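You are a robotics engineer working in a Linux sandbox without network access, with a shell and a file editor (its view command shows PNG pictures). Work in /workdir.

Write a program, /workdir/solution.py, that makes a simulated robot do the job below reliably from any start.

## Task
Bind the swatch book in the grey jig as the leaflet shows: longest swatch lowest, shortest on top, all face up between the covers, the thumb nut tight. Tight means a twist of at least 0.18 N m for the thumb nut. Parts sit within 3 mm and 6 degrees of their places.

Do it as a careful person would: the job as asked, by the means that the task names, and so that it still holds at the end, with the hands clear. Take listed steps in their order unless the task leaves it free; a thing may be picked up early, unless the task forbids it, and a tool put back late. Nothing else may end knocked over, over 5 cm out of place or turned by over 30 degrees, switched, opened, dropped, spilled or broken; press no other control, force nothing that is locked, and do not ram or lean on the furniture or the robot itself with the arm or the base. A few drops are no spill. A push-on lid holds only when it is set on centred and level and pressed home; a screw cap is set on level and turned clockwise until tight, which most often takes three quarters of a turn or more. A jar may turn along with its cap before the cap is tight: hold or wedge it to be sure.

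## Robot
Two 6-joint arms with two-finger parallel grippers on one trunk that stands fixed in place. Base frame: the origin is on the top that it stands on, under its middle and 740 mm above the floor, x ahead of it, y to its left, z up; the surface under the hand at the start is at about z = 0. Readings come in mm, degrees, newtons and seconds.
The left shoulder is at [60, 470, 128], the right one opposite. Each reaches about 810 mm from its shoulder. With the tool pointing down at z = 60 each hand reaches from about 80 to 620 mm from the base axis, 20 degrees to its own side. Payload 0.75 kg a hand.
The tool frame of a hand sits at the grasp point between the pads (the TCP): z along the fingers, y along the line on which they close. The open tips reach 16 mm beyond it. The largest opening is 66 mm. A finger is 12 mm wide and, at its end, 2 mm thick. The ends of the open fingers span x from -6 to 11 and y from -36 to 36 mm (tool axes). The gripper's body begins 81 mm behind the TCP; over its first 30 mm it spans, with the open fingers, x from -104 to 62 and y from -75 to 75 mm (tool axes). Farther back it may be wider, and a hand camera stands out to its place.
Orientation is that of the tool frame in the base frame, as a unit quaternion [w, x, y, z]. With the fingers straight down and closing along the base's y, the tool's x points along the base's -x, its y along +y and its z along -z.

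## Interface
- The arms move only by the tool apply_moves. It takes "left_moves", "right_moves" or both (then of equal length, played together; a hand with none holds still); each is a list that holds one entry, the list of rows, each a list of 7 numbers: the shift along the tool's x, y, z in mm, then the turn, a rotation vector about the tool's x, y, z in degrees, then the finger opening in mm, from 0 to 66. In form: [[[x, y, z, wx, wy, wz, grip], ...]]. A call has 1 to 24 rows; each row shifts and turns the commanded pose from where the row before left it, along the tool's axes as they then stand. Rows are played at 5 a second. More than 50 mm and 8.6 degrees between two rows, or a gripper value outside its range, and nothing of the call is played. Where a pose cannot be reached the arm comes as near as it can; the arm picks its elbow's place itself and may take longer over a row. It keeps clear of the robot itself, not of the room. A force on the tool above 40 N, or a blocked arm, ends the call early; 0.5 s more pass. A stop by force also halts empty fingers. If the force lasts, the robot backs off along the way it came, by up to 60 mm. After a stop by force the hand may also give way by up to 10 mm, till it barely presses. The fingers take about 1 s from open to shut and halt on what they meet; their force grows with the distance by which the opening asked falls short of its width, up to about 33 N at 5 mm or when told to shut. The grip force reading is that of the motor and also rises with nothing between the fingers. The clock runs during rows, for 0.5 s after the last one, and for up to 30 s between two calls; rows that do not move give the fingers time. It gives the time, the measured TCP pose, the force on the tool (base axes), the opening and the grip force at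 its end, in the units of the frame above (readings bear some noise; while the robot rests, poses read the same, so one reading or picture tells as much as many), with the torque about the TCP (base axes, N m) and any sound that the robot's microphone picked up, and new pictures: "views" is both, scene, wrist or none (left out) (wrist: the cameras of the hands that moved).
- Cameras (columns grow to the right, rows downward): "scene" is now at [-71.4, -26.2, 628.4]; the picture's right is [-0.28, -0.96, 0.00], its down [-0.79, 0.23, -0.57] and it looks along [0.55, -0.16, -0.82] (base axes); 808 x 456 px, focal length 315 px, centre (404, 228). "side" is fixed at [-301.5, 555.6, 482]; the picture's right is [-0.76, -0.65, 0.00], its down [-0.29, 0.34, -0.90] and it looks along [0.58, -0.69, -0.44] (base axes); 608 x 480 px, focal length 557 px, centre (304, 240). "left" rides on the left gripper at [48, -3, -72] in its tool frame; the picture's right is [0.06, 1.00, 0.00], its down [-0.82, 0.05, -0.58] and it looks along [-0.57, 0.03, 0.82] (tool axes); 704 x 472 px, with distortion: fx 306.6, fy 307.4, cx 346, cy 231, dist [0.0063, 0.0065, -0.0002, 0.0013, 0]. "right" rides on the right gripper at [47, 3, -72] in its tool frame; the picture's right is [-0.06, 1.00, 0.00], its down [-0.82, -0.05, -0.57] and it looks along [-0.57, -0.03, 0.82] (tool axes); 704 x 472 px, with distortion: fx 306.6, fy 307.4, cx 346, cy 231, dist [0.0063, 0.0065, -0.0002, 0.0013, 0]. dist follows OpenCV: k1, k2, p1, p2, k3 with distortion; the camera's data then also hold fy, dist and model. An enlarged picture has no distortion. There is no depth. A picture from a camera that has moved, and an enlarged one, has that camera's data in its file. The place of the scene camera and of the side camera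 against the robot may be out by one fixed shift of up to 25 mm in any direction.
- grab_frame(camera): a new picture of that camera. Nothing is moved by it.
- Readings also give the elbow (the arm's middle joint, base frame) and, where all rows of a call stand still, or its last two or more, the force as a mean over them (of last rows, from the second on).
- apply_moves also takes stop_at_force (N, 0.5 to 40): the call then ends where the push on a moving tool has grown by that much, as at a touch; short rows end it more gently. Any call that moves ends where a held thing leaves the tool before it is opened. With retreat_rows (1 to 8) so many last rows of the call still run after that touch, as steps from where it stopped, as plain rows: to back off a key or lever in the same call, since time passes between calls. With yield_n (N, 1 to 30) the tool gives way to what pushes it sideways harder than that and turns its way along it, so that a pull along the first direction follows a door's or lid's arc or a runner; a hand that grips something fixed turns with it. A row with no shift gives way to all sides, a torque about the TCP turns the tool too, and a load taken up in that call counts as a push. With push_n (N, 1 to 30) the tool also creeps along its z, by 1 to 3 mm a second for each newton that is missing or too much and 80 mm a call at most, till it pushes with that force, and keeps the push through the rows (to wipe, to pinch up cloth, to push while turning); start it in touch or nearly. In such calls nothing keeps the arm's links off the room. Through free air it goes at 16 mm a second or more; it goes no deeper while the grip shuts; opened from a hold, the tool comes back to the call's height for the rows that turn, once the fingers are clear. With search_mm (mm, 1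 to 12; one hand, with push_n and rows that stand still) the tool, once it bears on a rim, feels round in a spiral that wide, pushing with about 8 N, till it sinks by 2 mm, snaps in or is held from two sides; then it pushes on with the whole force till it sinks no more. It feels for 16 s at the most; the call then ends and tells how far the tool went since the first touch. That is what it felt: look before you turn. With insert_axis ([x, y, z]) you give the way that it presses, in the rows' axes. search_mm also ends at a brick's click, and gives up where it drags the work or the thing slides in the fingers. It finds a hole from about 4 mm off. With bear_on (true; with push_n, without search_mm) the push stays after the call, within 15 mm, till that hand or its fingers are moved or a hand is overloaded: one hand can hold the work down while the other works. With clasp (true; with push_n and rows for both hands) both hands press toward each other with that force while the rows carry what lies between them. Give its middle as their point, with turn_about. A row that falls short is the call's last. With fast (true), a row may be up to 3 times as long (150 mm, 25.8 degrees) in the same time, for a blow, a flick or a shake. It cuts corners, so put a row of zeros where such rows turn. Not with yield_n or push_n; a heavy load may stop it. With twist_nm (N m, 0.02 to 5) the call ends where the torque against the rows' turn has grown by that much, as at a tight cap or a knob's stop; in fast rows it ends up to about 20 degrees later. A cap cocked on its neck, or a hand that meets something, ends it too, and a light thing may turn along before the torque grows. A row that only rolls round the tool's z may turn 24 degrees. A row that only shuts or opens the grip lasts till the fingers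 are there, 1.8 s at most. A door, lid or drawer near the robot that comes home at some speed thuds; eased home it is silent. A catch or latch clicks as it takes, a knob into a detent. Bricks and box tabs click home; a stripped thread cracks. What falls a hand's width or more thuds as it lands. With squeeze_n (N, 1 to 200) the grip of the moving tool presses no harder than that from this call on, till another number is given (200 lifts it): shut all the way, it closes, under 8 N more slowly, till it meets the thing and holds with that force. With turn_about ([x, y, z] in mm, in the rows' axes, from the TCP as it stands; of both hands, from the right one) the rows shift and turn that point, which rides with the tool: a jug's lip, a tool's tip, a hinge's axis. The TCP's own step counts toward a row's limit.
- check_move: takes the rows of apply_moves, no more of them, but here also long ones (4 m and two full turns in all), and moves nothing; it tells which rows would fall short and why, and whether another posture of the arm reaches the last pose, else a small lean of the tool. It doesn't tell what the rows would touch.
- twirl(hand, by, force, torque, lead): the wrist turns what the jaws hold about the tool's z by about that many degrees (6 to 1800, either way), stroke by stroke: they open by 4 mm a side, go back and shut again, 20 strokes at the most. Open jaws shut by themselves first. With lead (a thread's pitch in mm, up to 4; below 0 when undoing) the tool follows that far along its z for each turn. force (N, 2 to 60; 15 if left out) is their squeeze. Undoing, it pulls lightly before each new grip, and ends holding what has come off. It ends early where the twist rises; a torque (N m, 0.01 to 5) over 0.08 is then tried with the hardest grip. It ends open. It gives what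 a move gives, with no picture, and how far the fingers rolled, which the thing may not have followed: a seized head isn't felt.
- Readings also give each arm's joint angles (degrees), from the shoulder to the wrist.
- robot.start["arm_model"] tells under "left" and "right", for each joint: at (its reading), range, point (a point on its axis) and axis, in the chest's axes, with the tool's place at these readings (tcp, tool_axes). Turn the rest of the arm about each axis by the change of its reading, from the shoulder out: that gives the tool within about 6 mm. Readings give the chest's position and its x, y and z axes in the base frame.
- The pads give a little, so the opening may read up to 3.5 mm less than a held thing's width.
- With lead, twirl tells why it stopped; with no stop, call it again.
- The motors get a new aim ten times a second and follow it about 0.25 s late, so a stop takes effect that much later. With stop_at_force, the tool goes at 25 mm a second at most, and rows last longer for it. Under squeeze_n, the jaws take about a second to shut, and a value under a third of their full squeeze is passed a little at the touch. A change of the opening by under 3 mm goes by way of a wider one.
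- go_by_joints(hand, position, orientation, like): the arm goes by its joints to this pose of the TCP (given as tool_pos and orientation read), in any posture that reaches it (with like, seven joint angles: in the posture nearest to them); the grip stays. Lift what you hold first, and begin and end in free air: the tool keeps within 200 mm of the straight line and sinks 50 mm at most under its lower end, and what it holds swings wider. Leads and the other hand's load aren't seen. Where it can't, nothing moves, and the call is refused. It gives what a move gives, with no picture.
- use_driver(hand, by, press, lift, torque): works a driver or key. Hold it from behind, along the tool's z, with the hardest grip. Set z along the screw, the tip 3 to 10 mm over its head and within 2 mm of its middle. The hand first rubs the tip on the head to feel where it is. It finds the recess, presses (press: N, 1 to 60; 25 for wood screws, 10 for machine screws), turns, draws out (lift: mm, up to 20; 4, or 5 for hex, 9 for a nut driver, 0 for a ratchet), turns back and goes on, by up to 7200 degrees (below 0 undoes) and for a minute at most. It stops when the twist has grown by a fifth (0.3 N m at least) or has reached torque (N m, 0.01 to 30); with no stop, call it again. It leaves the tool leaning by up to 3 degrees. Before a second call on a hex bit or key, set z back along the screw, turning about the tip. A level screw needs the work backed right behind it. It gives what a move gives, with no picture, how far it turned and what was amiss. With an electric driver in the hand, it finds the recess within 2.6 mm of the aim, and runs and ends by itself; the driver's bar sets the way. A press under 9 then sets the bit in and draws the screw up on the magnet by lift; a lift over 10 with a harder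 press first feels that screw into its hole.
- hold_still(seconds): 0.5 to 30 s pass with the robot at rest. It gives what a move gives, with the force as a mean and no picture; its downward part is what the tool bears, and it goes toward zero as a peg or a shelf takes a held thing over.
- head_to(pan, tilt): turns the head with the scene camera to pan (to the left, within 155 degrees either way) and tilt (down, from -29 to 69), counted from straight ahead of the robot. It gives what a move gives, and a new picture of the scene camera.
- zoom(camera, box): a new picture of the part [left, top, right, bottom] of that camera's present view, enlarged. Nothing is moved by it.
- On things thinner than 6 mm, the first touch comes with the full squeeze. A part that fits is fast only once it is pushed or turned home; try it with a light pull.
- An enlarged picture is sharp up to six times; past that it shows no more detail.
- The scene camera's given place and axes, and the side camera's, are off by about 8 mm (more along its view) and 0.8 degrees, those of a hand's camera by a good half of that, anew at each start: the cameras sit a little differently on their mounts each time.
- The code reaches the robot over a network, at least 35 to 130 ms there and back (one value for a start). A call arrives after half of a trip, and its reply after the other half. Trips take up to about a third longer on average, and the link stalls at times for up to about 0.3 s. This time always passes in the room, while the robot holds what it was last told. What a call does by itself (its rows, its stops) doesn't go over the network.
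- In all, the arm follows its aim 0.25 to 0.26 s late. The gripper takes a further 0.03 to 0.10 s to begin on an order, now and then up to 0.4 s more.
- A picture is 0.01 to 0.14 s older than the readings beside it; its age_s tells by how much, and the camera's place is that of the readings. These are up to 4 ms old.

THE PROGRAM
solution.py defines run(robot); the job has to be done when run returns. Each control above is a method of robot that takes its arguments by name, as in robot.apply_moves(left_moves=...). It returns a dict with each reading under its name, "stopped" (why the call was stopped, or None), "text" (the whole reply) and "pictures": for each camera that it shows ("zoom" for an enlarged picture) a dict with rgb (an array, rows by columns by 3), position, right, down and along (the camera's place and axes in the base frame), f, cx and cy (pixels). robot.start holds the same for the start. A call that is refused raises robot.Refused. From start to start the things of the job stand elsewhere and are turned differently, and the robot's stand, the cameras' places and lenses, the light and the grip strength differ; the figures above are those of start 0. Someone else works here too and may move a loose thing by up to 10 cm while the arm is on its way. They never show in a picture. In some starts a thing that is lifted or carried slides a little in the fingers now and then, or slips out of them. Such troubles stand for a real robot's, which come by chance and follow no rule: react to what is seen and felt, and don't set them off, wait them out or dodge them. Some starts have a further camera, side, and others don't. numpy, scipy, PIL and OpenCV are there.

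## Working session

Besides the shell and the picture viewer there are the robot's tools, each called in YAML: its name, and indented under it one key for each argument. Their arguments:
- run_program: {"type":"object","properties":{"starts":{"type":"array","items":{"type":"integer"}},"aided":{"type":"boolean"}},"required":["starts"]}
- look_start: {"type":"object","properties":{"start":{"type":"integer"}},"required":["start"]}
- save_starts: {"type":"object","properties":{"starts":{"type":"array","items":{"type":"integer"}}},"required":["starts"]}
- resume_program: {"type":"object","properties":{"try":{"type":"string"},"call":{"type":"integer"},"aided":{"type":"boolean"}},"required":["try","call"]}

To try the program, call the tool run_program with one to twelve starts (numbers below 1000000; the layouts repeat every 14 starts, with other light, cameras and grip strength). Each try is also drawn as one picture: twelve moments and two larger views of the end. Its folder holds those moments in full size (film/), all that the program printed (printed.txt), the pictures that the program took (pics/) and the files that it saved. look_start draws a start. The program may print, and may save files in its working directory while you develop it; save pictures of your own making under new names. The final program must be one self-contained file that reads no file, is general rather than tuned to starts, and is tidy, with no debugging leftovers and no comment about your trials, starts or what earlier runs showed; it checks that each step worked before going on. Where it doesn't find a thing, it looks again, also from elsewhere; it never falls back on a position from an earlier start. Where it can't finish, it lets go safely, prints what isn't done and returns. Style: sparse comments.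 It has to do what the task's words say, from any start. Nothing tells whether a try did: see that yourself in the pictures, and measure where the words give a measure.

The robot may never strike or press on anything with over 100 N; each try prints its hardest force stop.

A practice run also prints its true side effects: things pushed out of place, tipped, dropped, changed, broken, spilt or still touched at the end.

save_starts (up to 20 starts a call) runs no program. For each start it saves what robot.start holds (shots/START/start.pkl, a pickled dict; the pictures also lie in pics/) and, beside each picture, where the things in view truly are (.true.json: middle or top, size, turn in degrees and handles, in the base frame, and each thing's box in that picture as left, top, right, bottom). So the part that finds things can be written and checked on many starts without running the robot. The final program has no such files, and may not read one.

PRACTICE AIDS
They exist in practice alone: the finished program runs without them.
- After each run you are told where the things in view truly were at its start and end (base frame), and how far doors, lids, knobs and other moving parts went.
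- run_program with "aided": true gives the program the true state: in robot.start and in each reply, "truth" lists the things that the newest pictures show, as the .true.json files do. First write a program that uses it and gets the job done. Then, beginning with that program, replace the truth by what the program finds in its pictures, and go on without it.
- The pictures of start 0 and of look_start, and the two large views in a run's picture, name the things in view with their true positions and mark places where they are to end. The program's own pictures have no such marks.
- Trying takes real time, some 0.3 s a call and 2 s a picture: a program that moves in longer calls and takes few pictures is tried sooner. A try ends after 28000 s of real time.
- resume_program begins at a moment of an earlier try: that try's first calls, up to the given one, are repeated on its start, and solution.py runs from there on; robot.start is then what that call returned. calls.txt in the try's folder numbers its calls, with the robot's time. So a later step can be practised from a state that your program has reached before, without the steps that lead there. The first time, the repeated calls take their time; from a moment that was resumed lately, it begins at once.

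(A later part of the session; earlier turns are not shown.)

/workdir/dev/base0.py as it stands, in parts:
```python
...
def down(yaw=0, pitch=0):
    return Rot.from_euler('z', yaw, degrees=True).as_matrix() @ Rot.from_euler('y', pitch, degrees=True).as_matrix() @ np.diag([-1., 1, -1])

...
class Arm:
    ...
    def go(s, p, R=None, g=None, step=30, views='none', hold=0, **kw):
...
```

View /workdir/pics/a.png

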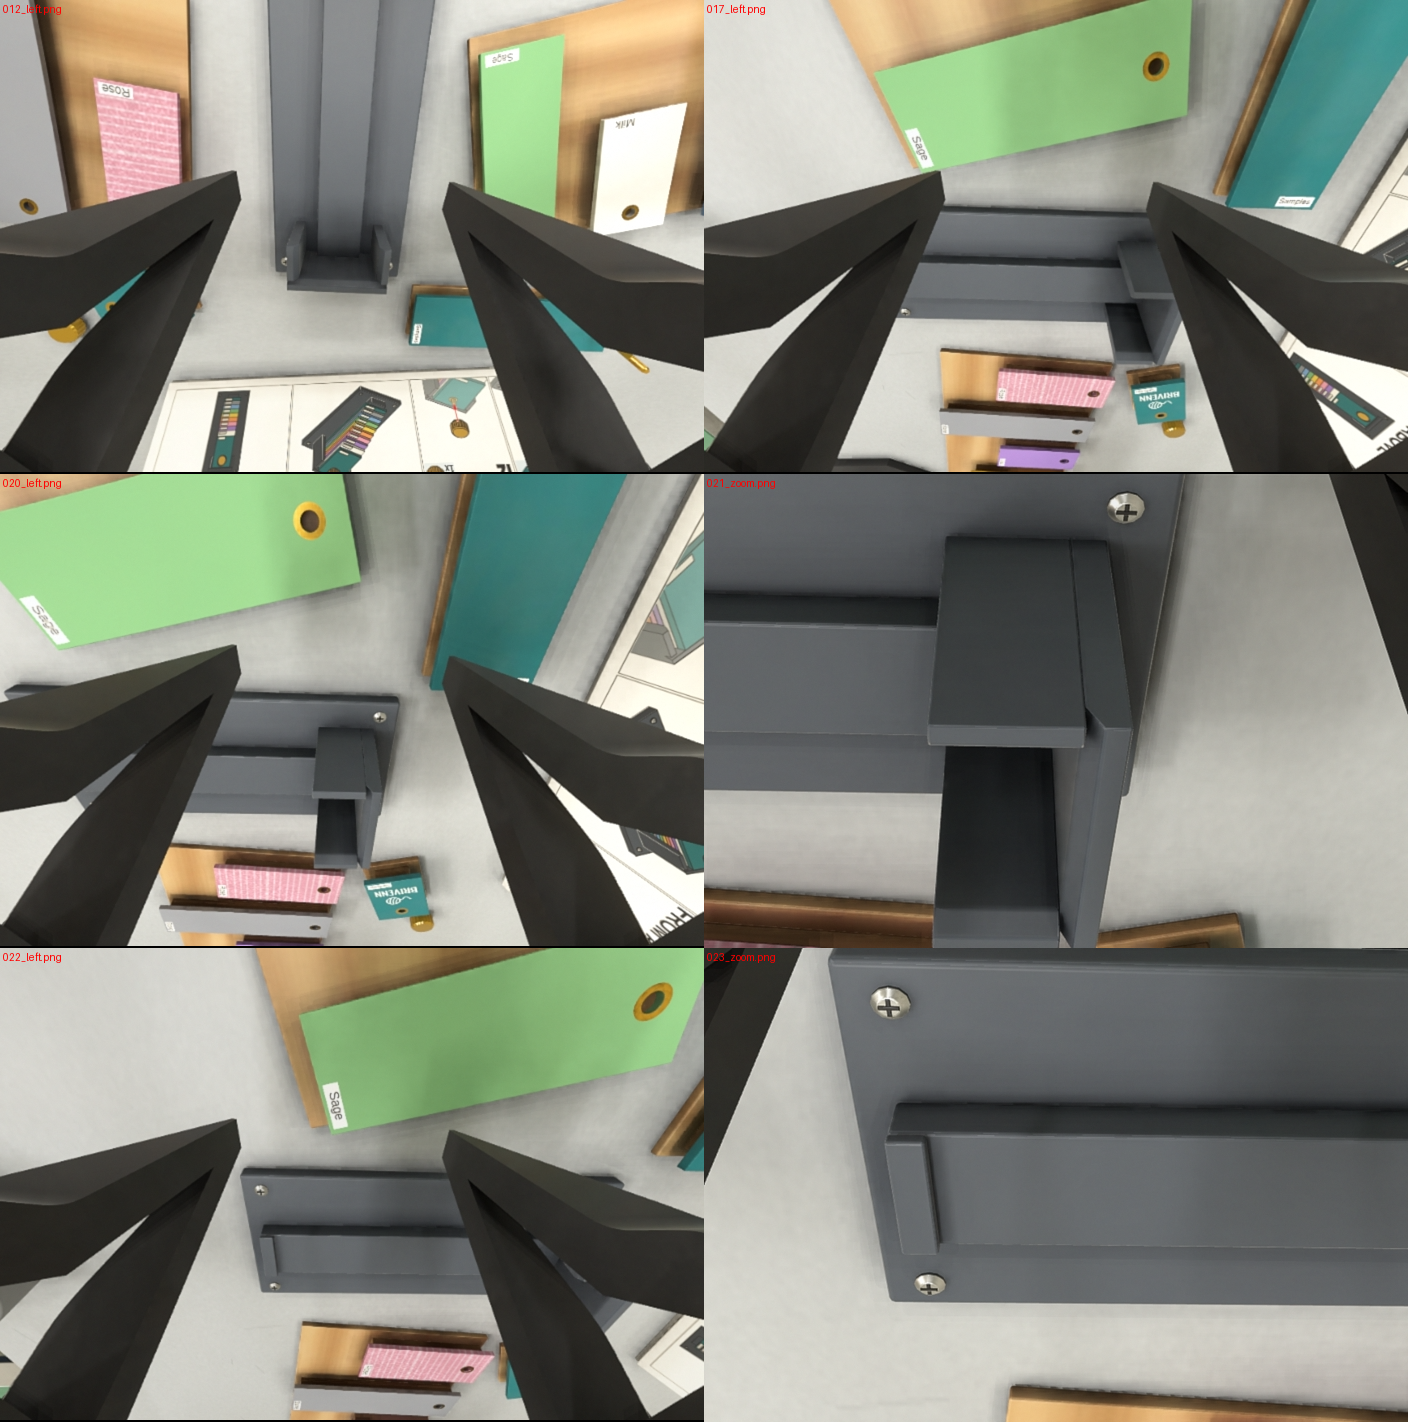

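View /workdir/pics/b.png

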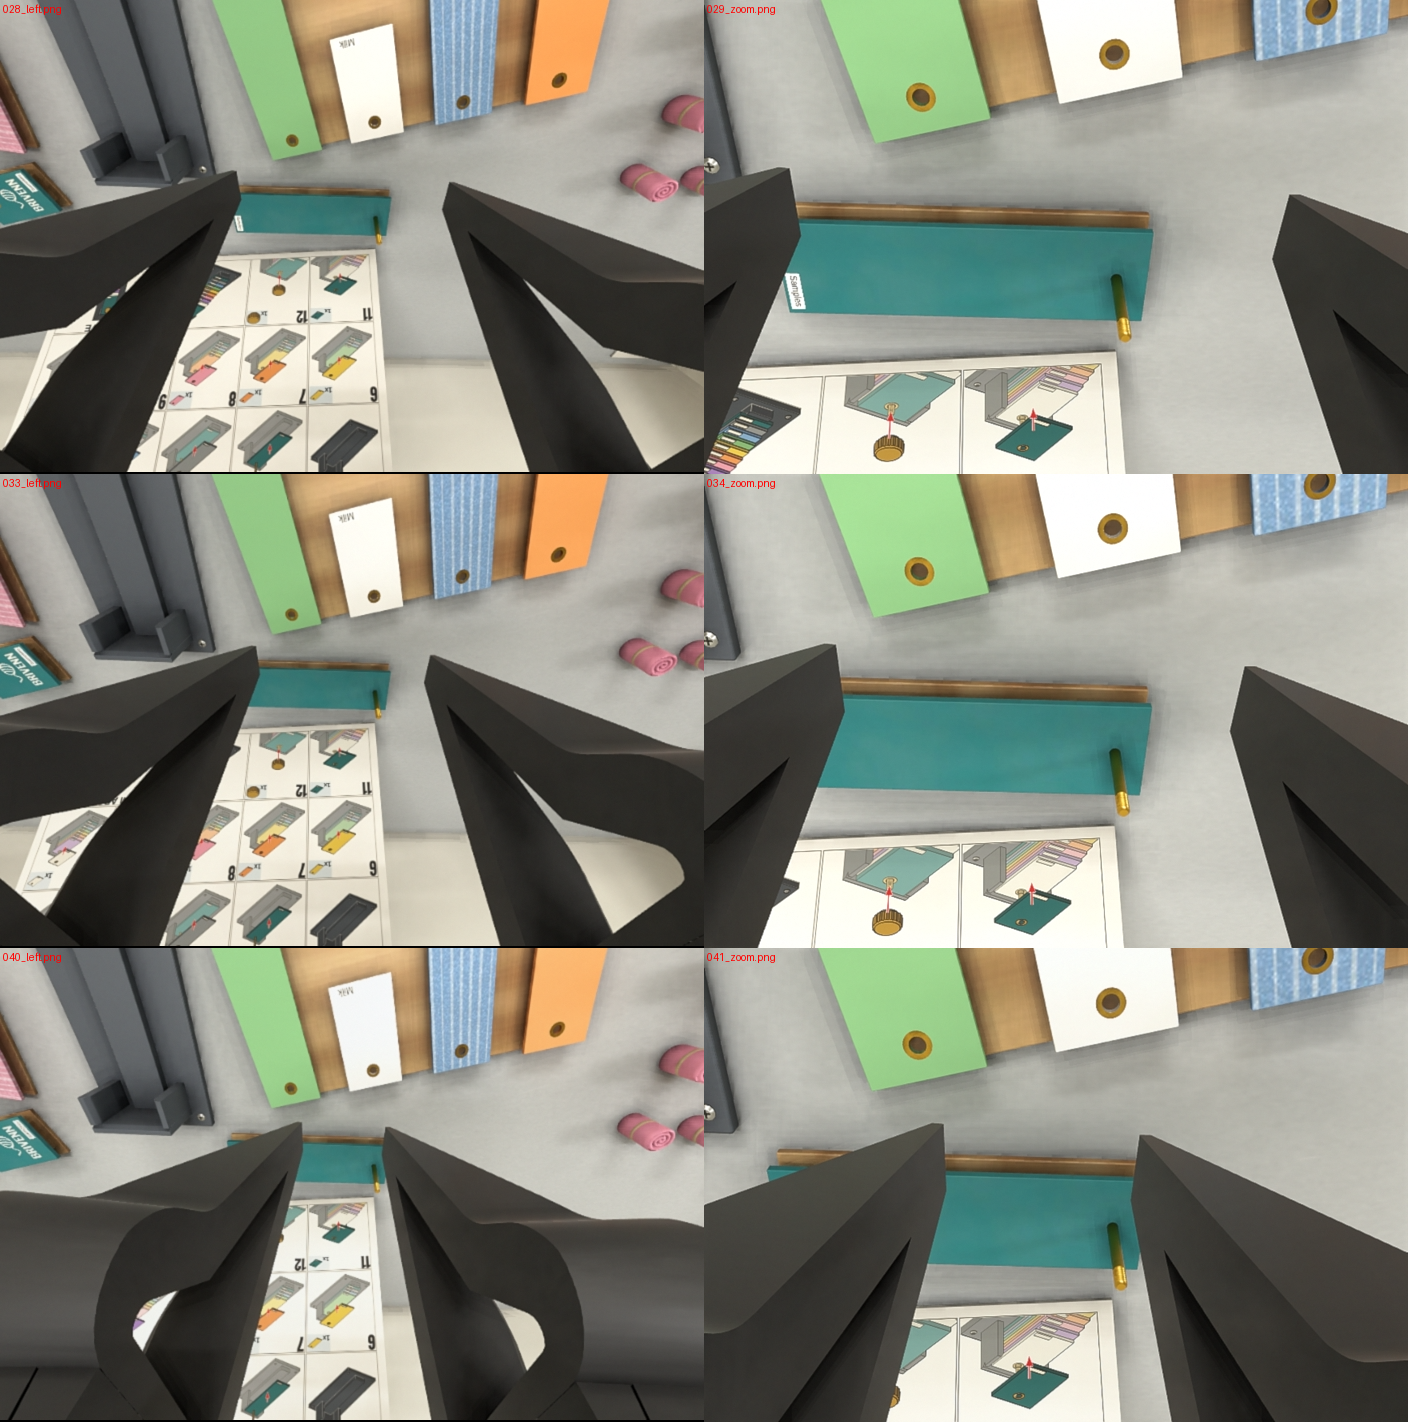

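```bash
cd /workdir; cat > dev/ba0.py <<'EOF'
import json, numpy as np
from scipy.optimize import least_squares
from scipy.spatial.transform import Rotation as Rot
np.set_printoptions(precision=2, suppress=True, linewidth=160)
P='runs/004_start3/pics/'
def cam(n):
    j=json.load(open(P+n+'.json')); R=np.array([j['right'],j['down'],j['along']]).T; u,_,vt=np.linalg.svd(R)
    return dict(R=u@vt,p=np.array(j['position']),f=j['f'],cx=j['cx'],cy=j['cy'])
par=dict(bw=49,bx0=-205,bx1=32,bz=8,sy=41,sx0=-197,sx1=24,ww=36,wx=23,wz=62,wi=28,wf=-15,rw=16,rz=18,rx=15,hx0=-182,hx1=-174,hz=21,eye=14)
def J(g):
    return dict(
     sFL=(g['sx1'],g['sy'],g['bz']+1.5),sFR=(g['sx1'],-g['sy'],g['bz']+1.5),sNL=(g['sx0'],g['sy'],g['bz']+1.5),sNR=(g['sx0'],-g['sy'],g['bz']+1.5),
     bFL=(g['bx1'],g['bw'],g['bz']),bFR=(g['bx1'],-g['bw'],g['bz']),bNL=(g['bx0'],g['bw'],g['bz']),bNR=(g['bx0'],-g['bw'],g['bz']),
     bNL0=(g['bx0'],g['bw'],0),bNR0=(g['bx0'],-g['bw'],0),bFL0=(g['bx1'],g['bw'],0),
     wL=(g['wx'],g['ww'],g['wz']),wR=(g['wx'],-g['ww'],g['wz']),wL0=(g['wx'],g['ww'],g['bz']),
     fL=(g['wf'],g['ww'],g['wz']),fR=(g['wf'],-g['ww'],g['wz']),fL0=(g['wf'],g['ww'],g['bz']),fR0=(g['wf'],-g['ww'],g['bz']),
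     iL0=(g['wf'],g['wi'],g['bz']),iR0=(g['wf'],-g['wi'],g['bz']),
     rL=(15,g['rw'],g['rz']),rR=(15,-g['rw'],g['rz']),
     hL=(g['hx0'],g['rw'],g['hz']),hR=(g['hx0'],-g['rw'],g['hz']),hL0=(g['hx0'],g['rw'],g['bz']),
     h1L=(g['hx1'],g['rw'],g['hz']),h1R=(g['hx1'],-g['rw'],g['hz']))
cards=dict(green=(305,132,15,152,20),pink=(328,-149,-6,116,20),back=(453,165,90,186,21))
obs={
 ('004_zoom','s'):dict(sFL=(276,232),sFR=(536,233),wL=(297,149),wR=(516,149),bFL=(251,211),bFR=(563,212),fL0=(299,323),iL0=(322,323),iR0=(490,324),fR0=(513,324),rL=(354,246),rR=(457,246)),
 ('005_zoom','s'):dict(sNL=(250,368),sNR=(558,369),bNL=(217,405),bNR=(592,406),bNL0=(218,418),bNR0=(591,420),hL=(343,360),hR=(465,361),h1L=(343,334),h1R=(465,335)),
 ('006_zoom','s'):dict(green0=(133,154),green1=(214,139),green2=(255,343),green3=(163,361),greene=(176,166),pink0=(601,134),pink1=(684,140),pink2=(688,296),pink3=(598,291),pinke=(642,157),back0=(27,89),back1=(39,29),back2=(304,29),back3=(302,88),sNL=(324,414),sNR=(483,414),sFL=(338,125),sFR=(472,125)),
 ('008_zoom','d'):dict(sFL=(150,292),wL=(182,107),wR=(407,43),fL=(262,149),fR=(489,82),fL0=(269,335),iL0=(292,329),fR0=(489,260),bFL=(97,297),bFL0=(97,324),wL0=(188,291),rR=(372,216)),
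 ('009_zoom','d'):dict(sFL=(139,222),sNL=(410,378),sNR=(556,317),bNL=(412,401),bNL0=(412,415),bNR=(587,327),bNR0=(587,340),hL=(461,339),hR=(517,317),hL0=(461,360),h1L=(446,331),green2=(274,358),green3=(195,404),green1=(20,264),pink0=(415,136),pink1=(486,113),pink3=(548,205),pinke=(471,130),wL=(157,128),wR=(270,95)),
 ('011_zoom','a'):dict(wL=(486,331),wR=(210,321),fL=(502,221),fR=(206,208),bFL=(522,264),bFR=(177,250),rL=(416,215),rR=(293,210),back3=(571,314),back2=(546,438)),
 ('021_zoom','b'):dict(sFL=(422,36),fL0=(242,63),wL0=(403,68),fL=(224,251),wL=(426,254),bFR=(424,322)),
 ('023_zoom','c'):dict(sNL=(185,56),sNR=(225,338),bNL=(126,15),bNR=(187,353),hL=(183,187),hL0=(192,156),hR=(202,306),h1L=(222,189),h1R=(233,307)),
}
cams={k:cam(k[0]) for k in obs}
groups=sorted({k[1] for k in obs})
names=list(par)
def unpack(x):
    g=dict(zip(names,x)); i=len(names)
    jp=x[i:i+3]; i+=3
    cp={c:x[i+3*k:i+3*k+3] for k,c in enumerate(cards)}; i+=3*len(cards)
    gp={c:x[i+6*k:i+6*k+6] for k,c in enumerate(groups)}
    return g,jp,cp,gp
def rz(a): return Rot.from_euler('z',a,degrees=True).as_matrix()
def res(x,show=False):
    g,jp,cp,gp=unpack(x)
    pts={k:rz(jp[2])@np.array(v)+[jp[0],jp[1],0] for k,v in J(g).items()}
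    r=[]
    for c,(X,Y,a,L,z) in cards.items():
        d=cp[c]; r+=list(d/.3)
        for k,v in zip('0123e',[(L/2,27),(L/2,-27),(-L/2,-27),(-L/2,27),(L/2-g['eye'],0)]):
            pts[c+k]=rz(a+d[2])@np.array([*v,z])+[X+d[0],Y+d[1],0]
    for c in groups: r+=list(gp[c][:3]/15)+list(gp[c][3:]/4)
    for k,o in obs.items():
        c=cams[k]; d=gp[k[1]]
        R=Rot.from_rotvec(d[3:],degrees=True).as_matrix()@c['R']; p=c['p']+d[:3]
        for n,uv in o.items():
            q=R.T@(pts[n]-p); e=np.array([c['cx']+c['f']*q[0]/q[2]-uv[0],c['cy']+c['f']*q[1]/q[2]-uv[1]])
            r+=list(e)
            if show and np.abs(e).max()>2.5: print(k,n,e)
    return np.array(r)
x0=np.r_[list(par.values()),390,0,0,np.zeros(3*len(cards)+6*len(groups))]
s=least_squares(res,x0,loss='soft_l1')
res(s.x,True)
g,jp,cp,gp=unpack(s.x)
print({k:round(float(v),1) for k,v in g.items()}); print(jp); print(cp); print(gp)
EOF
python3 dev/ba0.py
```

```text
('006_zoom', 's') green2 [-0.2  -2.72]
('008_zoom', 'd') bFL [-0.13 -4.13]
('008_zoom', 'd') bFL0 [1.11 2.59]
('009_zoom', 'd') bNL [-1.22 -3.32]
('009_zoom', 'd') bNR [ 0.99 -4.85]
('009_zoom', 'd') hL0 [-1.72  3.  ]
('009_zoom', 'd') green2 [ 0.74 -4.7 ]
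('009_zoom', 'd') green1 [ 0.43 -2.67]
('009_zoom', 'd') pink0 [-0.41 -4.4 ]
('009_zoom', 'd') pink1 [ 5.93 -1.07]
('011_zoom', 'a') rL [-2.82  0.48]
('011_zoom', 'a') back3 [2.31 4.17]
('023_zoom', 'c') bNR [0.19 3.25]
('023_zoom', 'c') hL [-0.1   3.59]
('023_zoom', 'c') hL0 [ 0.51 -3.26]
('023_zoom', 'c') hR [-1.66 -5.06]
('023_zoom', 'c') h1R [ 2.12 -6.57]
{'bw': 54.6, 'bx0': -191.1, 'bx1': 37.2, 'bz': 9.6, 'sy': 45.3, 'sx0': -180.1, 'sx1': 26.6, 'ww': 35.9, 'wx': 23.5, 'wz': 60.6, 'wi': 28.3, 'wf': -11.1, 'rw': 17.8, 'rz': 18.7, 'rx': -77.3, 'hx0': -181.9, 'hx1': -173.9, 'hz': 21.4, 'eye': 15.8}
[376.93  -0.02   0.03]
{'green': array([-0.08,  0.74, -0.29]), 'pink': array([ 0.14, -0.04,  0.02]), 'back': array([-0.05, -0.42,  0.26])}
{'a': array([-2.  , -0.48,  1.2 ,  0.23, -0.74, -0.17]), 'b': array([ 3.33,  2.29,  1.02,  0.59, -0.68, -1.55]), 'c': array([-3.5 ,  1.31,  5.91,  1.12, -2.89, -1.07]), 'd': array([-5.01,  7.73, -7.35, -0.37,  0.34,  0.32]), 's': array([ 7.05, -4.32, -5.59,  0.3 ,  0.11,  0.25])}
```

```bash
cd /workdir; cat dev/base0.py dev/kin0.py > solution.py; cat >> solution.py <<'EOF'

def run(robot):
    L, R = Arm(robot, 'left'), Arm(robot, 'right')
    L.go([300, 330, 260], down())
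    R.go([300, -330, 260], down())
    rng = np.random.default_rng(0)
    out = []
    for A, sg in ((L, 1), (R, -1)):
        park = A.p.copy()
        base = np.array([270, 0, 120.])
        A.go(base + [0, 0, 40], down())
        def shot(tag):
            r = A.go(A.p, hold=2, views='wrist'); out.append((A.n, tag, A.p.copy(), A.R.copy(), r))
        for d in ([30, 0, 0], [-30, 0, 0], [0, 30, 0], [0, -30, 0], [0, 0, 30], [0, 0, -20]):
            A.go(base + d); A.go(base); shot(str(d))
        for k, rv in enumerate(([8, 0, 0], [-8, 0, 0], [0, 8, 0], [0, -8, 0], [0, 0, 8], [0, 0, -8])):
            A.go(base, Rot.from_rotvec(rv, degrees=True).as_matrix() @ down()); A.go(base, down()); shot('r' + str(rv))
        for p, yaw, pitch in [([240, 0, 100], 0, 0), ([300, 0, 100], 0, 0), ([330, 0, 100], 0, 0), ([270, 0, 180], 0, 0), ([270, 0, 180], 0, 20), ([300, 0, 140], 30, 10), ([300, 0, 140], -30, 10), ([320, 0, 150], -60 * sg, 10), ([320, 0, 150], 70 * sg, 10)]:
            A.go(p, down(yaw, pitch)); shot('v')
        A.go(park, down())
    pickle.dump(out, open('out.pkl', 'wb'))
EOF
```

```text
(no output)
```

run_program:
  starts: [3,17]
  aided: true

```text
start 3: the program ran to its end; ended at 144 s after 114 calls; force stops 0; side effects: none; picture: runs/005_start3/film.png
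truly, at the start (base frame, mm): back cover middle [453.0, 165.0, 43.0], turned 0.0 degrees; grey swatch middle [289.0, -230.0, 18.0], turned -96.0 degrees; blue swatch middle [255.0, 295.0, 18.0], turned -75.0 degrees; green swatch middle [305.0, 132.0, 18.0], turned -75.0 degrees; yellow swatch middle [288.0, -401.0, 18.0], turned -96.0 degrees; orange swatch middle [251.0, 382.0, 18.0], turned -75.0 degrees; pink swatch middle [328.0, -149.0, 18.0], turned -96.0 degrees; purple swatch middle [316.0, -318.0, 18.0], turned -96.0 degrees; white swatch middle [312.0, 222.0, 18.0], turned -75.0 degrees; front cover middle [444.0, -172.0, 19.0], turned -163.0 degrees; thumb nut middle [484.0, -252.0, 8.0], turned 87.0 degrees; card rest middle [285.0, -272.0, 8.0], turned -96.0 degrees; card rest middle [453.0, 165.0, 8.0], turned 0.0 degrees; card rest middle [444.0, -172.0, 8.0], turned -163.0 degrees; card rest middle [266.0, 254.0, 8.0], turned -75.0 degrees; leaflet middle [629.0, 49.0, 133.0], turned -84.0 degrees
truly, at the end (base frame, mm): back cover middle [453.0, 165.0, 43.0], turned 0.0 degrees; grey swatch middle [289.0, -230.0, 18.0], turned -96.0 degrees; blue swatch middle [255.0, 295.0, 18.0], turned -75.0 degrees; green swatch middle [305.0, 132.0, 18.0], turned -75.0 degrees; yellow swatch middle [288.0, -401.0, 18.0], turned -96.0 degrees; orange swatch middle [251.0, 382.0, 18.0], turned -75.0 degrees; pink swatch middle [328.0, -149.0, 18.0], turned -96.0 degrees; purple swatch middle [316.0, -318.0, 18.0], turned -96.0 degrees; white swatch middle [312.0, 222.0, 18.0], turned -75.0 degrees; front cover middle [444.0, -172.0, 19.0], turned -163.0 degrees; thumb nut middle [484.0, -252.0, 8.0], turned 87.0 degrees; card rest middle [266.0, 254.0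, 8.0], turned -75.0 degrees; card rest middle [285.0, -272.0, 8.0], turned -96.0 degrees; rolled sock middle [250.0, 535.0, 22.0], turned -90.0 degrees; rolled sock middle [322.0, 535.0, 22.0], turned -23.0 degrees; rolled sock middle [394.0, 535.0, 22.0], turned 44.0 degrees
.2] w 66.2 None
right t 110.2 cmd [270.   0. 120.] err [-1.  -1.3  1. ] rot [-0.47 -0.2   0.43] F [-3.4, -6.2, -1.8] w 66.2 None
right t 111.3 cmd [270.   0. 120.] err [-0.4 -0.1  0.9] rot [-0.11 -0.23 -0.34] F [-0.7, -2.6, -0.7] w 66.2 None
right t 112.5 cmd [270.   0. 120.] err [-0.6 -0.8  1. ] rot [-0.46 -0.11 -0.34] F [-2.5, -5.9, 0.6] w 66.2 None
right t 113.7 cmd [240.   0. 100.] err [ 2.  -0.3 -9. ] rot [-1.15  0.23  0.11] F [2.8, 7.1, -0.3] w 66.2 None
right t 114.9 cmd [240.   0. 100.] err [ 1.8 -0.7 -9.2] rot [-1.15  0.23  0.11] F [1.6, 7.6, -0.1] w 66.2 None
right t 115.9 cmd [300.   0. 100.] err [ 0.2 -2.6  1.1] rot [-0.34  0.   -0.46] F [-3.3, -6.9, -0.3] w 66.2 None
right t 117.1 cmd [300.   0. 100.] err [ 0.4 -2.3  1.6] rot [-0.34 -0.11 -0.34] F [-3.8, -6.8, -1.5] w 66.2 None
right t 117.9 cmd [330.   0. 100.] err [ 0.1 -2.1 -0.1] rot [-0.46  0.11 -0.46] F [-3.3, -6.7, -1.8] w 66.2 None
right t 119.1 cmd [330.   0. 100.] err [ 0.2 -1.8  0.3] rot [-0.34  0.11 -0.34] F [-3.5, -6.9, -0.5] w 66.2 None
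right t 120.5 cmd [270.   0. 180.] err [  0.5  -0.2 -13. ] rot [-1.6   0.57  0.11] F [0.1, 1.7, -2.6] w 66.2 None
right t 121.7 cmd [270.   0. 180.] err [  0.4  -0.4 -12. ] rot [-1.49  0.46  0.  ] F [1.4, 3.2, -1.9] w 66.2 None
right t 123.0 cmd [270.   0. 180.] err [0.  0.3 1.2] rot [-0.3  -0.42  0.29] F [-4.4, -7.5, -3.2] w 66.2 None
right t 124.2 cmd [270.   0. 180.] err [0.  0.5 1.2] rot [-0.39 -0.3   0.42] F [-4.6, -8.0, -3.9] w 66.2 None
right t 125.9 cmd [300.   0. 140.] err [ 3.2  0.1 -0.5] rot [-0.21 -0.1  -0.68] F [2.3, 4.8, 2.3] w 66.2 None
right t 127.1 cmd [300.   0. 140.] err [ 2.9  0.2 -1.8] rot [-0.32 -0.12 -0.67] F [1.1, 1.0, 0.7] w 66.2 None
right t 129.6 cmd [300.   0. 140.] err [-0.4  2.2 -9.2] rot [-1.11  0.38  0.55] F [4.1, 7.6, 0.8] w 66.2 None
right t 130.8 cmd [300.   0. 140.] err [-0.4  2.1 -9. ] rot [-1.11  0.39  0.44] F [3.8, 6.7, 0.6] w 66.2 None
right t 133.6 cmd [320.   0. 150.] err [-4.  -2.2 -2.4] rot [ -0.15  -0.25 -21.39] F [-0.7, -2.8, 0.8] w 66.2 None
right t 134.8 cmd [320.   0. 150.] err [-4.  -2.1 -2.4] rot [ -0.15  -0.25 -21.39] F [-1.9, -1.8, 0.9] w 66.2 None
right t 139.3 cmd [320.   0. 150.] err [ -3.   -1.  -11.8] rot [ -1.1    0.44 -20.6 ] F [4.0, 7.1, 0.3] w 66.2 None
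right t 140.5 cmd [320.   0. 150.] err [ -2.5  -1.5 -12. ] rot [ -0.95   0.06 -20.63] F [5.8, 7.8, 1.3] w 66.2 None
right t 143.5 cmd [ 300. -330.  260.] err [-123.    28.5   -3.4] rot [  0.58  -0.12 -20.87] F [1.8, 3.8, 2.3] w 66.2 None

start 17: the program ran to its end; ended at 146 s after 114 calls; force stops 0; side effects: none; picture: runs/005_start17/film.png
truly, at the start (base frame, mm): back cover middle [453.0, 165.0, 43.0], turned 0.0 degrees; grey swatch middle [289.0, -230.0, 18.0], turned -96.0 degrees; blue swatch middle [255.0, 295.0, 18.0], turned -75.0 degrees; green swatch middle [305.0, 132.0, 18.0], turned -75.0 degrees; yellow swatch middle [288.0, -401.0, 18.0], turned -96.0 degrees; orange swatch middle [251.0, 382.0, 18.0], turned -75.0 degrees; pink swatch middle [328.0, -149.0, 18.0], turned -96.0 degrees; purple swatch middle [316.0, -318.0, 18.0], turned -96.0 degrees; white swatch middle [312.0, 222.0, 18.0], turned -75.0 degrees; front cover middle [444.0, -172.0, 19.0], turned -163.0 degrees; thumb nut middle [484.0, -252.0, 8.0], turned 87.0 degrees; card rest middle [285.0, -272.0, 8.0], turned -96.0 degrees; card rest middle [444.0, -172.0, 8.0], turned -163.0 degrees; card rest middle [453.0, 165.0, 8.0], turned 0.0 degrees; card rest middle [266.0, 254.0, 8.0], turned -75.0 degrees; leaflet middle [629.0, 49.0, 133.0], turned -84.0 degrees
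truly, at the end (base frame, mm): back cover middle [453.0, 165.0, 43.0], turned 0.0 degrees; grey swatch middle [289.0, -230.0, 18.0], turned -96.0 degrees; blue swatch middle [255.0, 295.0, 18.0], turned -75.0 degrees; green swatch middle [305.0, 132.0, 18.0], turned -75.0 degrees; yellow swatch middle [288.0, -401.0, 18.0], turned -96.0 degrees; orange swatch middle [251.0, 382.0, 18.0], turned -75.0 degrees; pink swatch middle [328.0, -149.0, 18.0], turned -96.0 degrees; purple swatch middle [316.0, -318.0, 18.0], turned -96.0 degrees; white swatch middle [312.0, 222.0, 18.0], turned -75.0 degrees; front cover middle [444.0, -172.0, 19.0], turned -163.0 degrees; thumb nut middle [484.0, -252.0, 8.0], turned 87.0 degrees; card rest middle [266.0, 254.0, 8.0], turned -75.0 degrees; card rest middle [285.0, -272.0, 8.0], turned -96.0 degrees; rolled sock middle [250.0, 535.0, 22.0], turned -90.0 degrees; rolled sock middle [322.0, 535.0, 22.0], turned -23.0 degrees; rolled sock middle [394.0, 535.0, 22.0], turned 44.0 degrees
4] w 66.0 None
right t 112.5 cmd [270.   0. 120.] err [ 0.4 -0.7  0.5] rot [-0.47 -0.2   0.09] F [-1.3, -6.8, -2.2] w 66.0 None
right t 113.5 cmd [270.   0. 120.] err [0.8 0.9 0.5] rot [ 0.   -0.34 -0.34] F [0.4, 1.4, 1.6] w 66.0 None
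right t 114.8 cmd [270.   0. 120.] err [0.8 0.9 0.4] rot [ 0.   -0.23 -0.23] F [-0.4, 1.0, 1.5] w 66.0 None
right t 115.8 cmd [240.   0. 100.] err [ 2.2 -0.7 -8.1] rot [-1.03  0.11  0.23] F [3.2, 7.7, -0.2] w 66.0 None
right t 117.0 cmd [240.   0. 100.] err [ 2.1 -1.1 -7.8] rot [-0.92  0.11  0.23] F [2.1, 5.2, -0.9] w 66.0 None
right t 118.1 cmd [300.   0. 100.] err [ 1.8 -1.6 -0.1] rot [-0.23 -0.11 -0.46] F [-3.6, -6.9, -1.7] w 66.0 None
right t 119.3 cmd [300.   0. 100.] err [ 1.9 -1.2 -0.1] rot [-0.11 -0.11 -0.46] F [-2.8, -6.7, -2.3] w 66.0 None
right t 120.1 cmd [330.   0. 100.] err [ 3.7 -0.6 -0.8] rot [-0.23  0.   -0.46] F [-4.3, -7.2, -1.7] w 66.0 None
right t 121.3 cmd [330.   0. 100.] err [ 4.1 -0.3 -0.7] rot [-0.11  0.   -0.46] F [-3.3, -6.9, -0.9] w 66.0 None
right t 122.8 cmd [270.   0. 180.] err [  3.1  -0.9 -14.4] rot [-1.38  0.57  0.11] F [0.4, 0.6, -1.6] w 66.0 None
right t 124.0 cmd [270.   0. 180.] err [  3.3  -1.2 -13.7] rot [-1.38  0.57  0.11] F [0.5, 0.6, -2.4] w 66.0 None
right t 125.2 cmd [270.   0. 180.] err [ 1.3 -0.3 -0.6] rot [-0.13 -0.66 -0.09] F [-4.3, -8.4, -3.3] w 66.0 None
right t 126.5 cmd [270.   0. 180.] err [0.8 0.1 0.2] rot [-0.19 -0.3   0.27] F [-5.1, -8.6, -2.3] w 66.0 None
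right t 128.1 cmd [300.   0. 140.] err [  3.    0.9 -10.1] rot [-1.02  0.29 -0.61] F [6.6, 10.1, 1.5] w 66.0 None
right t 129.3 cmd [300.   0. 140.] err [  2.9   1.1 -10.1] rot [-0.98  0.18 -0.49] F [5.0, 10.0, 1.2] w 66.0 None
right t 131.8 cmd [300.   0. 140.] err [-0.1  1.6 -9. ] rot [-1.09  0.03  0.42] F [4.6, 7.4, 0.1] w 66.0 None
right t 133.0 cmd [300.   0. 140.] err [-0.1  1.5 -9. ] rot [-1.06  0.14  0.42] F [5.6, 8.2, 0.5] w 66.0 None
right t 135.8 cmd [320.   0. 150.] err [-2.4 -3.1 -2.3] rot [ -0.15  -0.25 -21.39] F [-0.7, -1.6, 1.2] w 66.0 None
right t 137.0 cmd [320.   0. 150.] err [-2.5 -3.  -2.2] rot [ -0.15  -0.25 -21.39] F [0.0, -2.3, -0.8] w 66.0 None
right t 141.5 cmd [320.   0. 150.] err [ -2.5  -1.9 -11.4] rot [ -1.     0.39 -20.76] F [4.4, 7.9, 0.7] w 66.0 None
right t 142.7 cmd [320.   0. 150.] err [ -2.4  -1.9 -11.5] rot [ -1.01   0.4  -20.93] F [3.8, 7.2, 1.1] w 66.0 None
right t 145.7 cmd [ 300. -330.  260.] err [-121.3   26.4   -1.8] rot [  0.69  -0.35 -20.87] F [0.4, 2.3, 2.0] w 66.0 None
```

```bash
cd /workdir; python3 -c "
import pickle
o=pickle.load(open('runs/005_start3/out.pkl','rb'))
for n,tag,p,R,r in o[-3:]:
    print(r['text']); print()
"; tail -5 runs/005_start3/calls.txt
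```

```text
t: 130.8
left_tool_pos: [222.1, 320.2, 255.6]
left_orientation: [0.0, -0.105, 0.994, -0.003]
left_wrist_force: [0.1, -0.6, -0.6]
left_mean force: [0.03, -0.33, -0.03]
left_moment: [-0.04, -0.02, 0.0]
left_width: 65.8
left_finger_force: 0.0
left_joint angles: [42.6, -26.1, 0.0, 110.0, 0.2, 95.8, 54.5]
left_elbow: [1.7, 522.7, 423.1]
right_tool_pos: [299.6, 2.1, 131.0]
right_orientation: [-0.085, 0.255, 0.963, 0.012]
right_wrist_force: [3.8, 6.7, 0.6]
right_mean force: [3.8, 6.59, 0.4]
right_moment: [-0.03, 0.01, 0.06]
right_width: 66.2
right_finger_force: 0.1
right_joint angles: [59.4, 38.4, 0.0, 51.3, 9.8, 91.6, 89.2]
right_elbow: [178.5, -272.4, 326.2]
right joints allow a turn about the tool's z of: [80.0, -260.0]
chest position: [-0.2, 0.0, 128.0]
chest axes: [[1.0, 0.0, 0.0], [0.0, 1.0, 0.0], [0.0, 0.0, 1.0]]
head pan, tilt: [0.3, 56.2]

t: 134.8
left_tool_pos: [222.1, 320.3, 255.6]
left_orientation: [0.0, -0.105, 0.994, -0.003]
left_wrist_force: [-0.1, 0.3, 0.2]
left_mean force: [0.28, -0.45, -0.07]
left_moment: [-0.01, 0.03, 0.01]
left_width: 65.8
left_finger_force: 0.1
left_joint angles: [42.5, -26.1, 0.0, 110.0, 0.2, 95.8, 54.5]
left_elbow: [1.7, 522.7, 423.1]
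right_tool_pos: [316.0, -2.1, 147.6]
right_orientation: [-0.081, -0.329, 0.94, -0.031]
right_wrist_force: [-1.9, -1.8, 0.9]
right_mean force: [-1.67, -2.35, 0.05]
right_moment: [0.07, 0.04, -0.06]
right_width: 66.2
right_finger_force: 0.0
right_joint angles: [60.0, 56.6, 0.0, 13.9, 3.9, 119.0, 23.0]
right_elbow: [199.4, -224.4, 242.3]
right joints allow a turn about the tool's z of: [150.0, -190.0]
chest position: [-0.2, 0.0, 128.0]
chest axes: [[1.0, 0.0, 0.0], [0.0, 1.0, 0.0], [0.0, 0.0, 1.0]]
head pan, tilt: [0.3, 56.2]

t: 140.5
left_tool_pos: [222.1, 320.3, 255.7]
left_orientation: [0.0, -0.105, 0.994, -0.003]
left_wrist_force: [0.5, -0.1, 0.6]
left_mean force: [0.01, -0.27, -0.17]
left_moment: [0.0, 0.01, -0.01]
left_width: 65.8
left_finger_force: 0.0
left_joint angles: [42.5, -26.1, 0.0, 110.0, 0.2, 95.8, 54.5]
left_elbow: [1.7, 522.7, 423.1]
right_tool_pos: [317.5, -1.5, 138.0]
right_orientation: [-0.057, 0.709, 0.701, 0.055]
right_wrist_force: [5.8, 7.8, 1.3]
right_mean force: [4.77, 7.14, 1.0]
right_moment: [-0.05, 0.04, 0.02]
right_width: 66.2
right_finger_force: 0.0
right_joint angles: [59.4, 31.6, 0.0, 61.7, 4.9, 79.0, 149.5]
right_elbow: [164.8, -291.5, 353.0]
right joints allow a turn about the tool's z of: [20.0, -320.0]
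chest position: [-0.2, 0.0, 128.0]
chest axes: [[1.0, 0.0, 0.0], [0.0, 1.0, 0.0], [0.0, 0.0, 1.0]]
head pan, tilt: [0.3, 56.2]

110 133.6 s apply_moves
111 134.8 s apply_moves
112 139.3 s apply_moves
113 140.5 s apply_moves
114 143.5 s apply_moves
```

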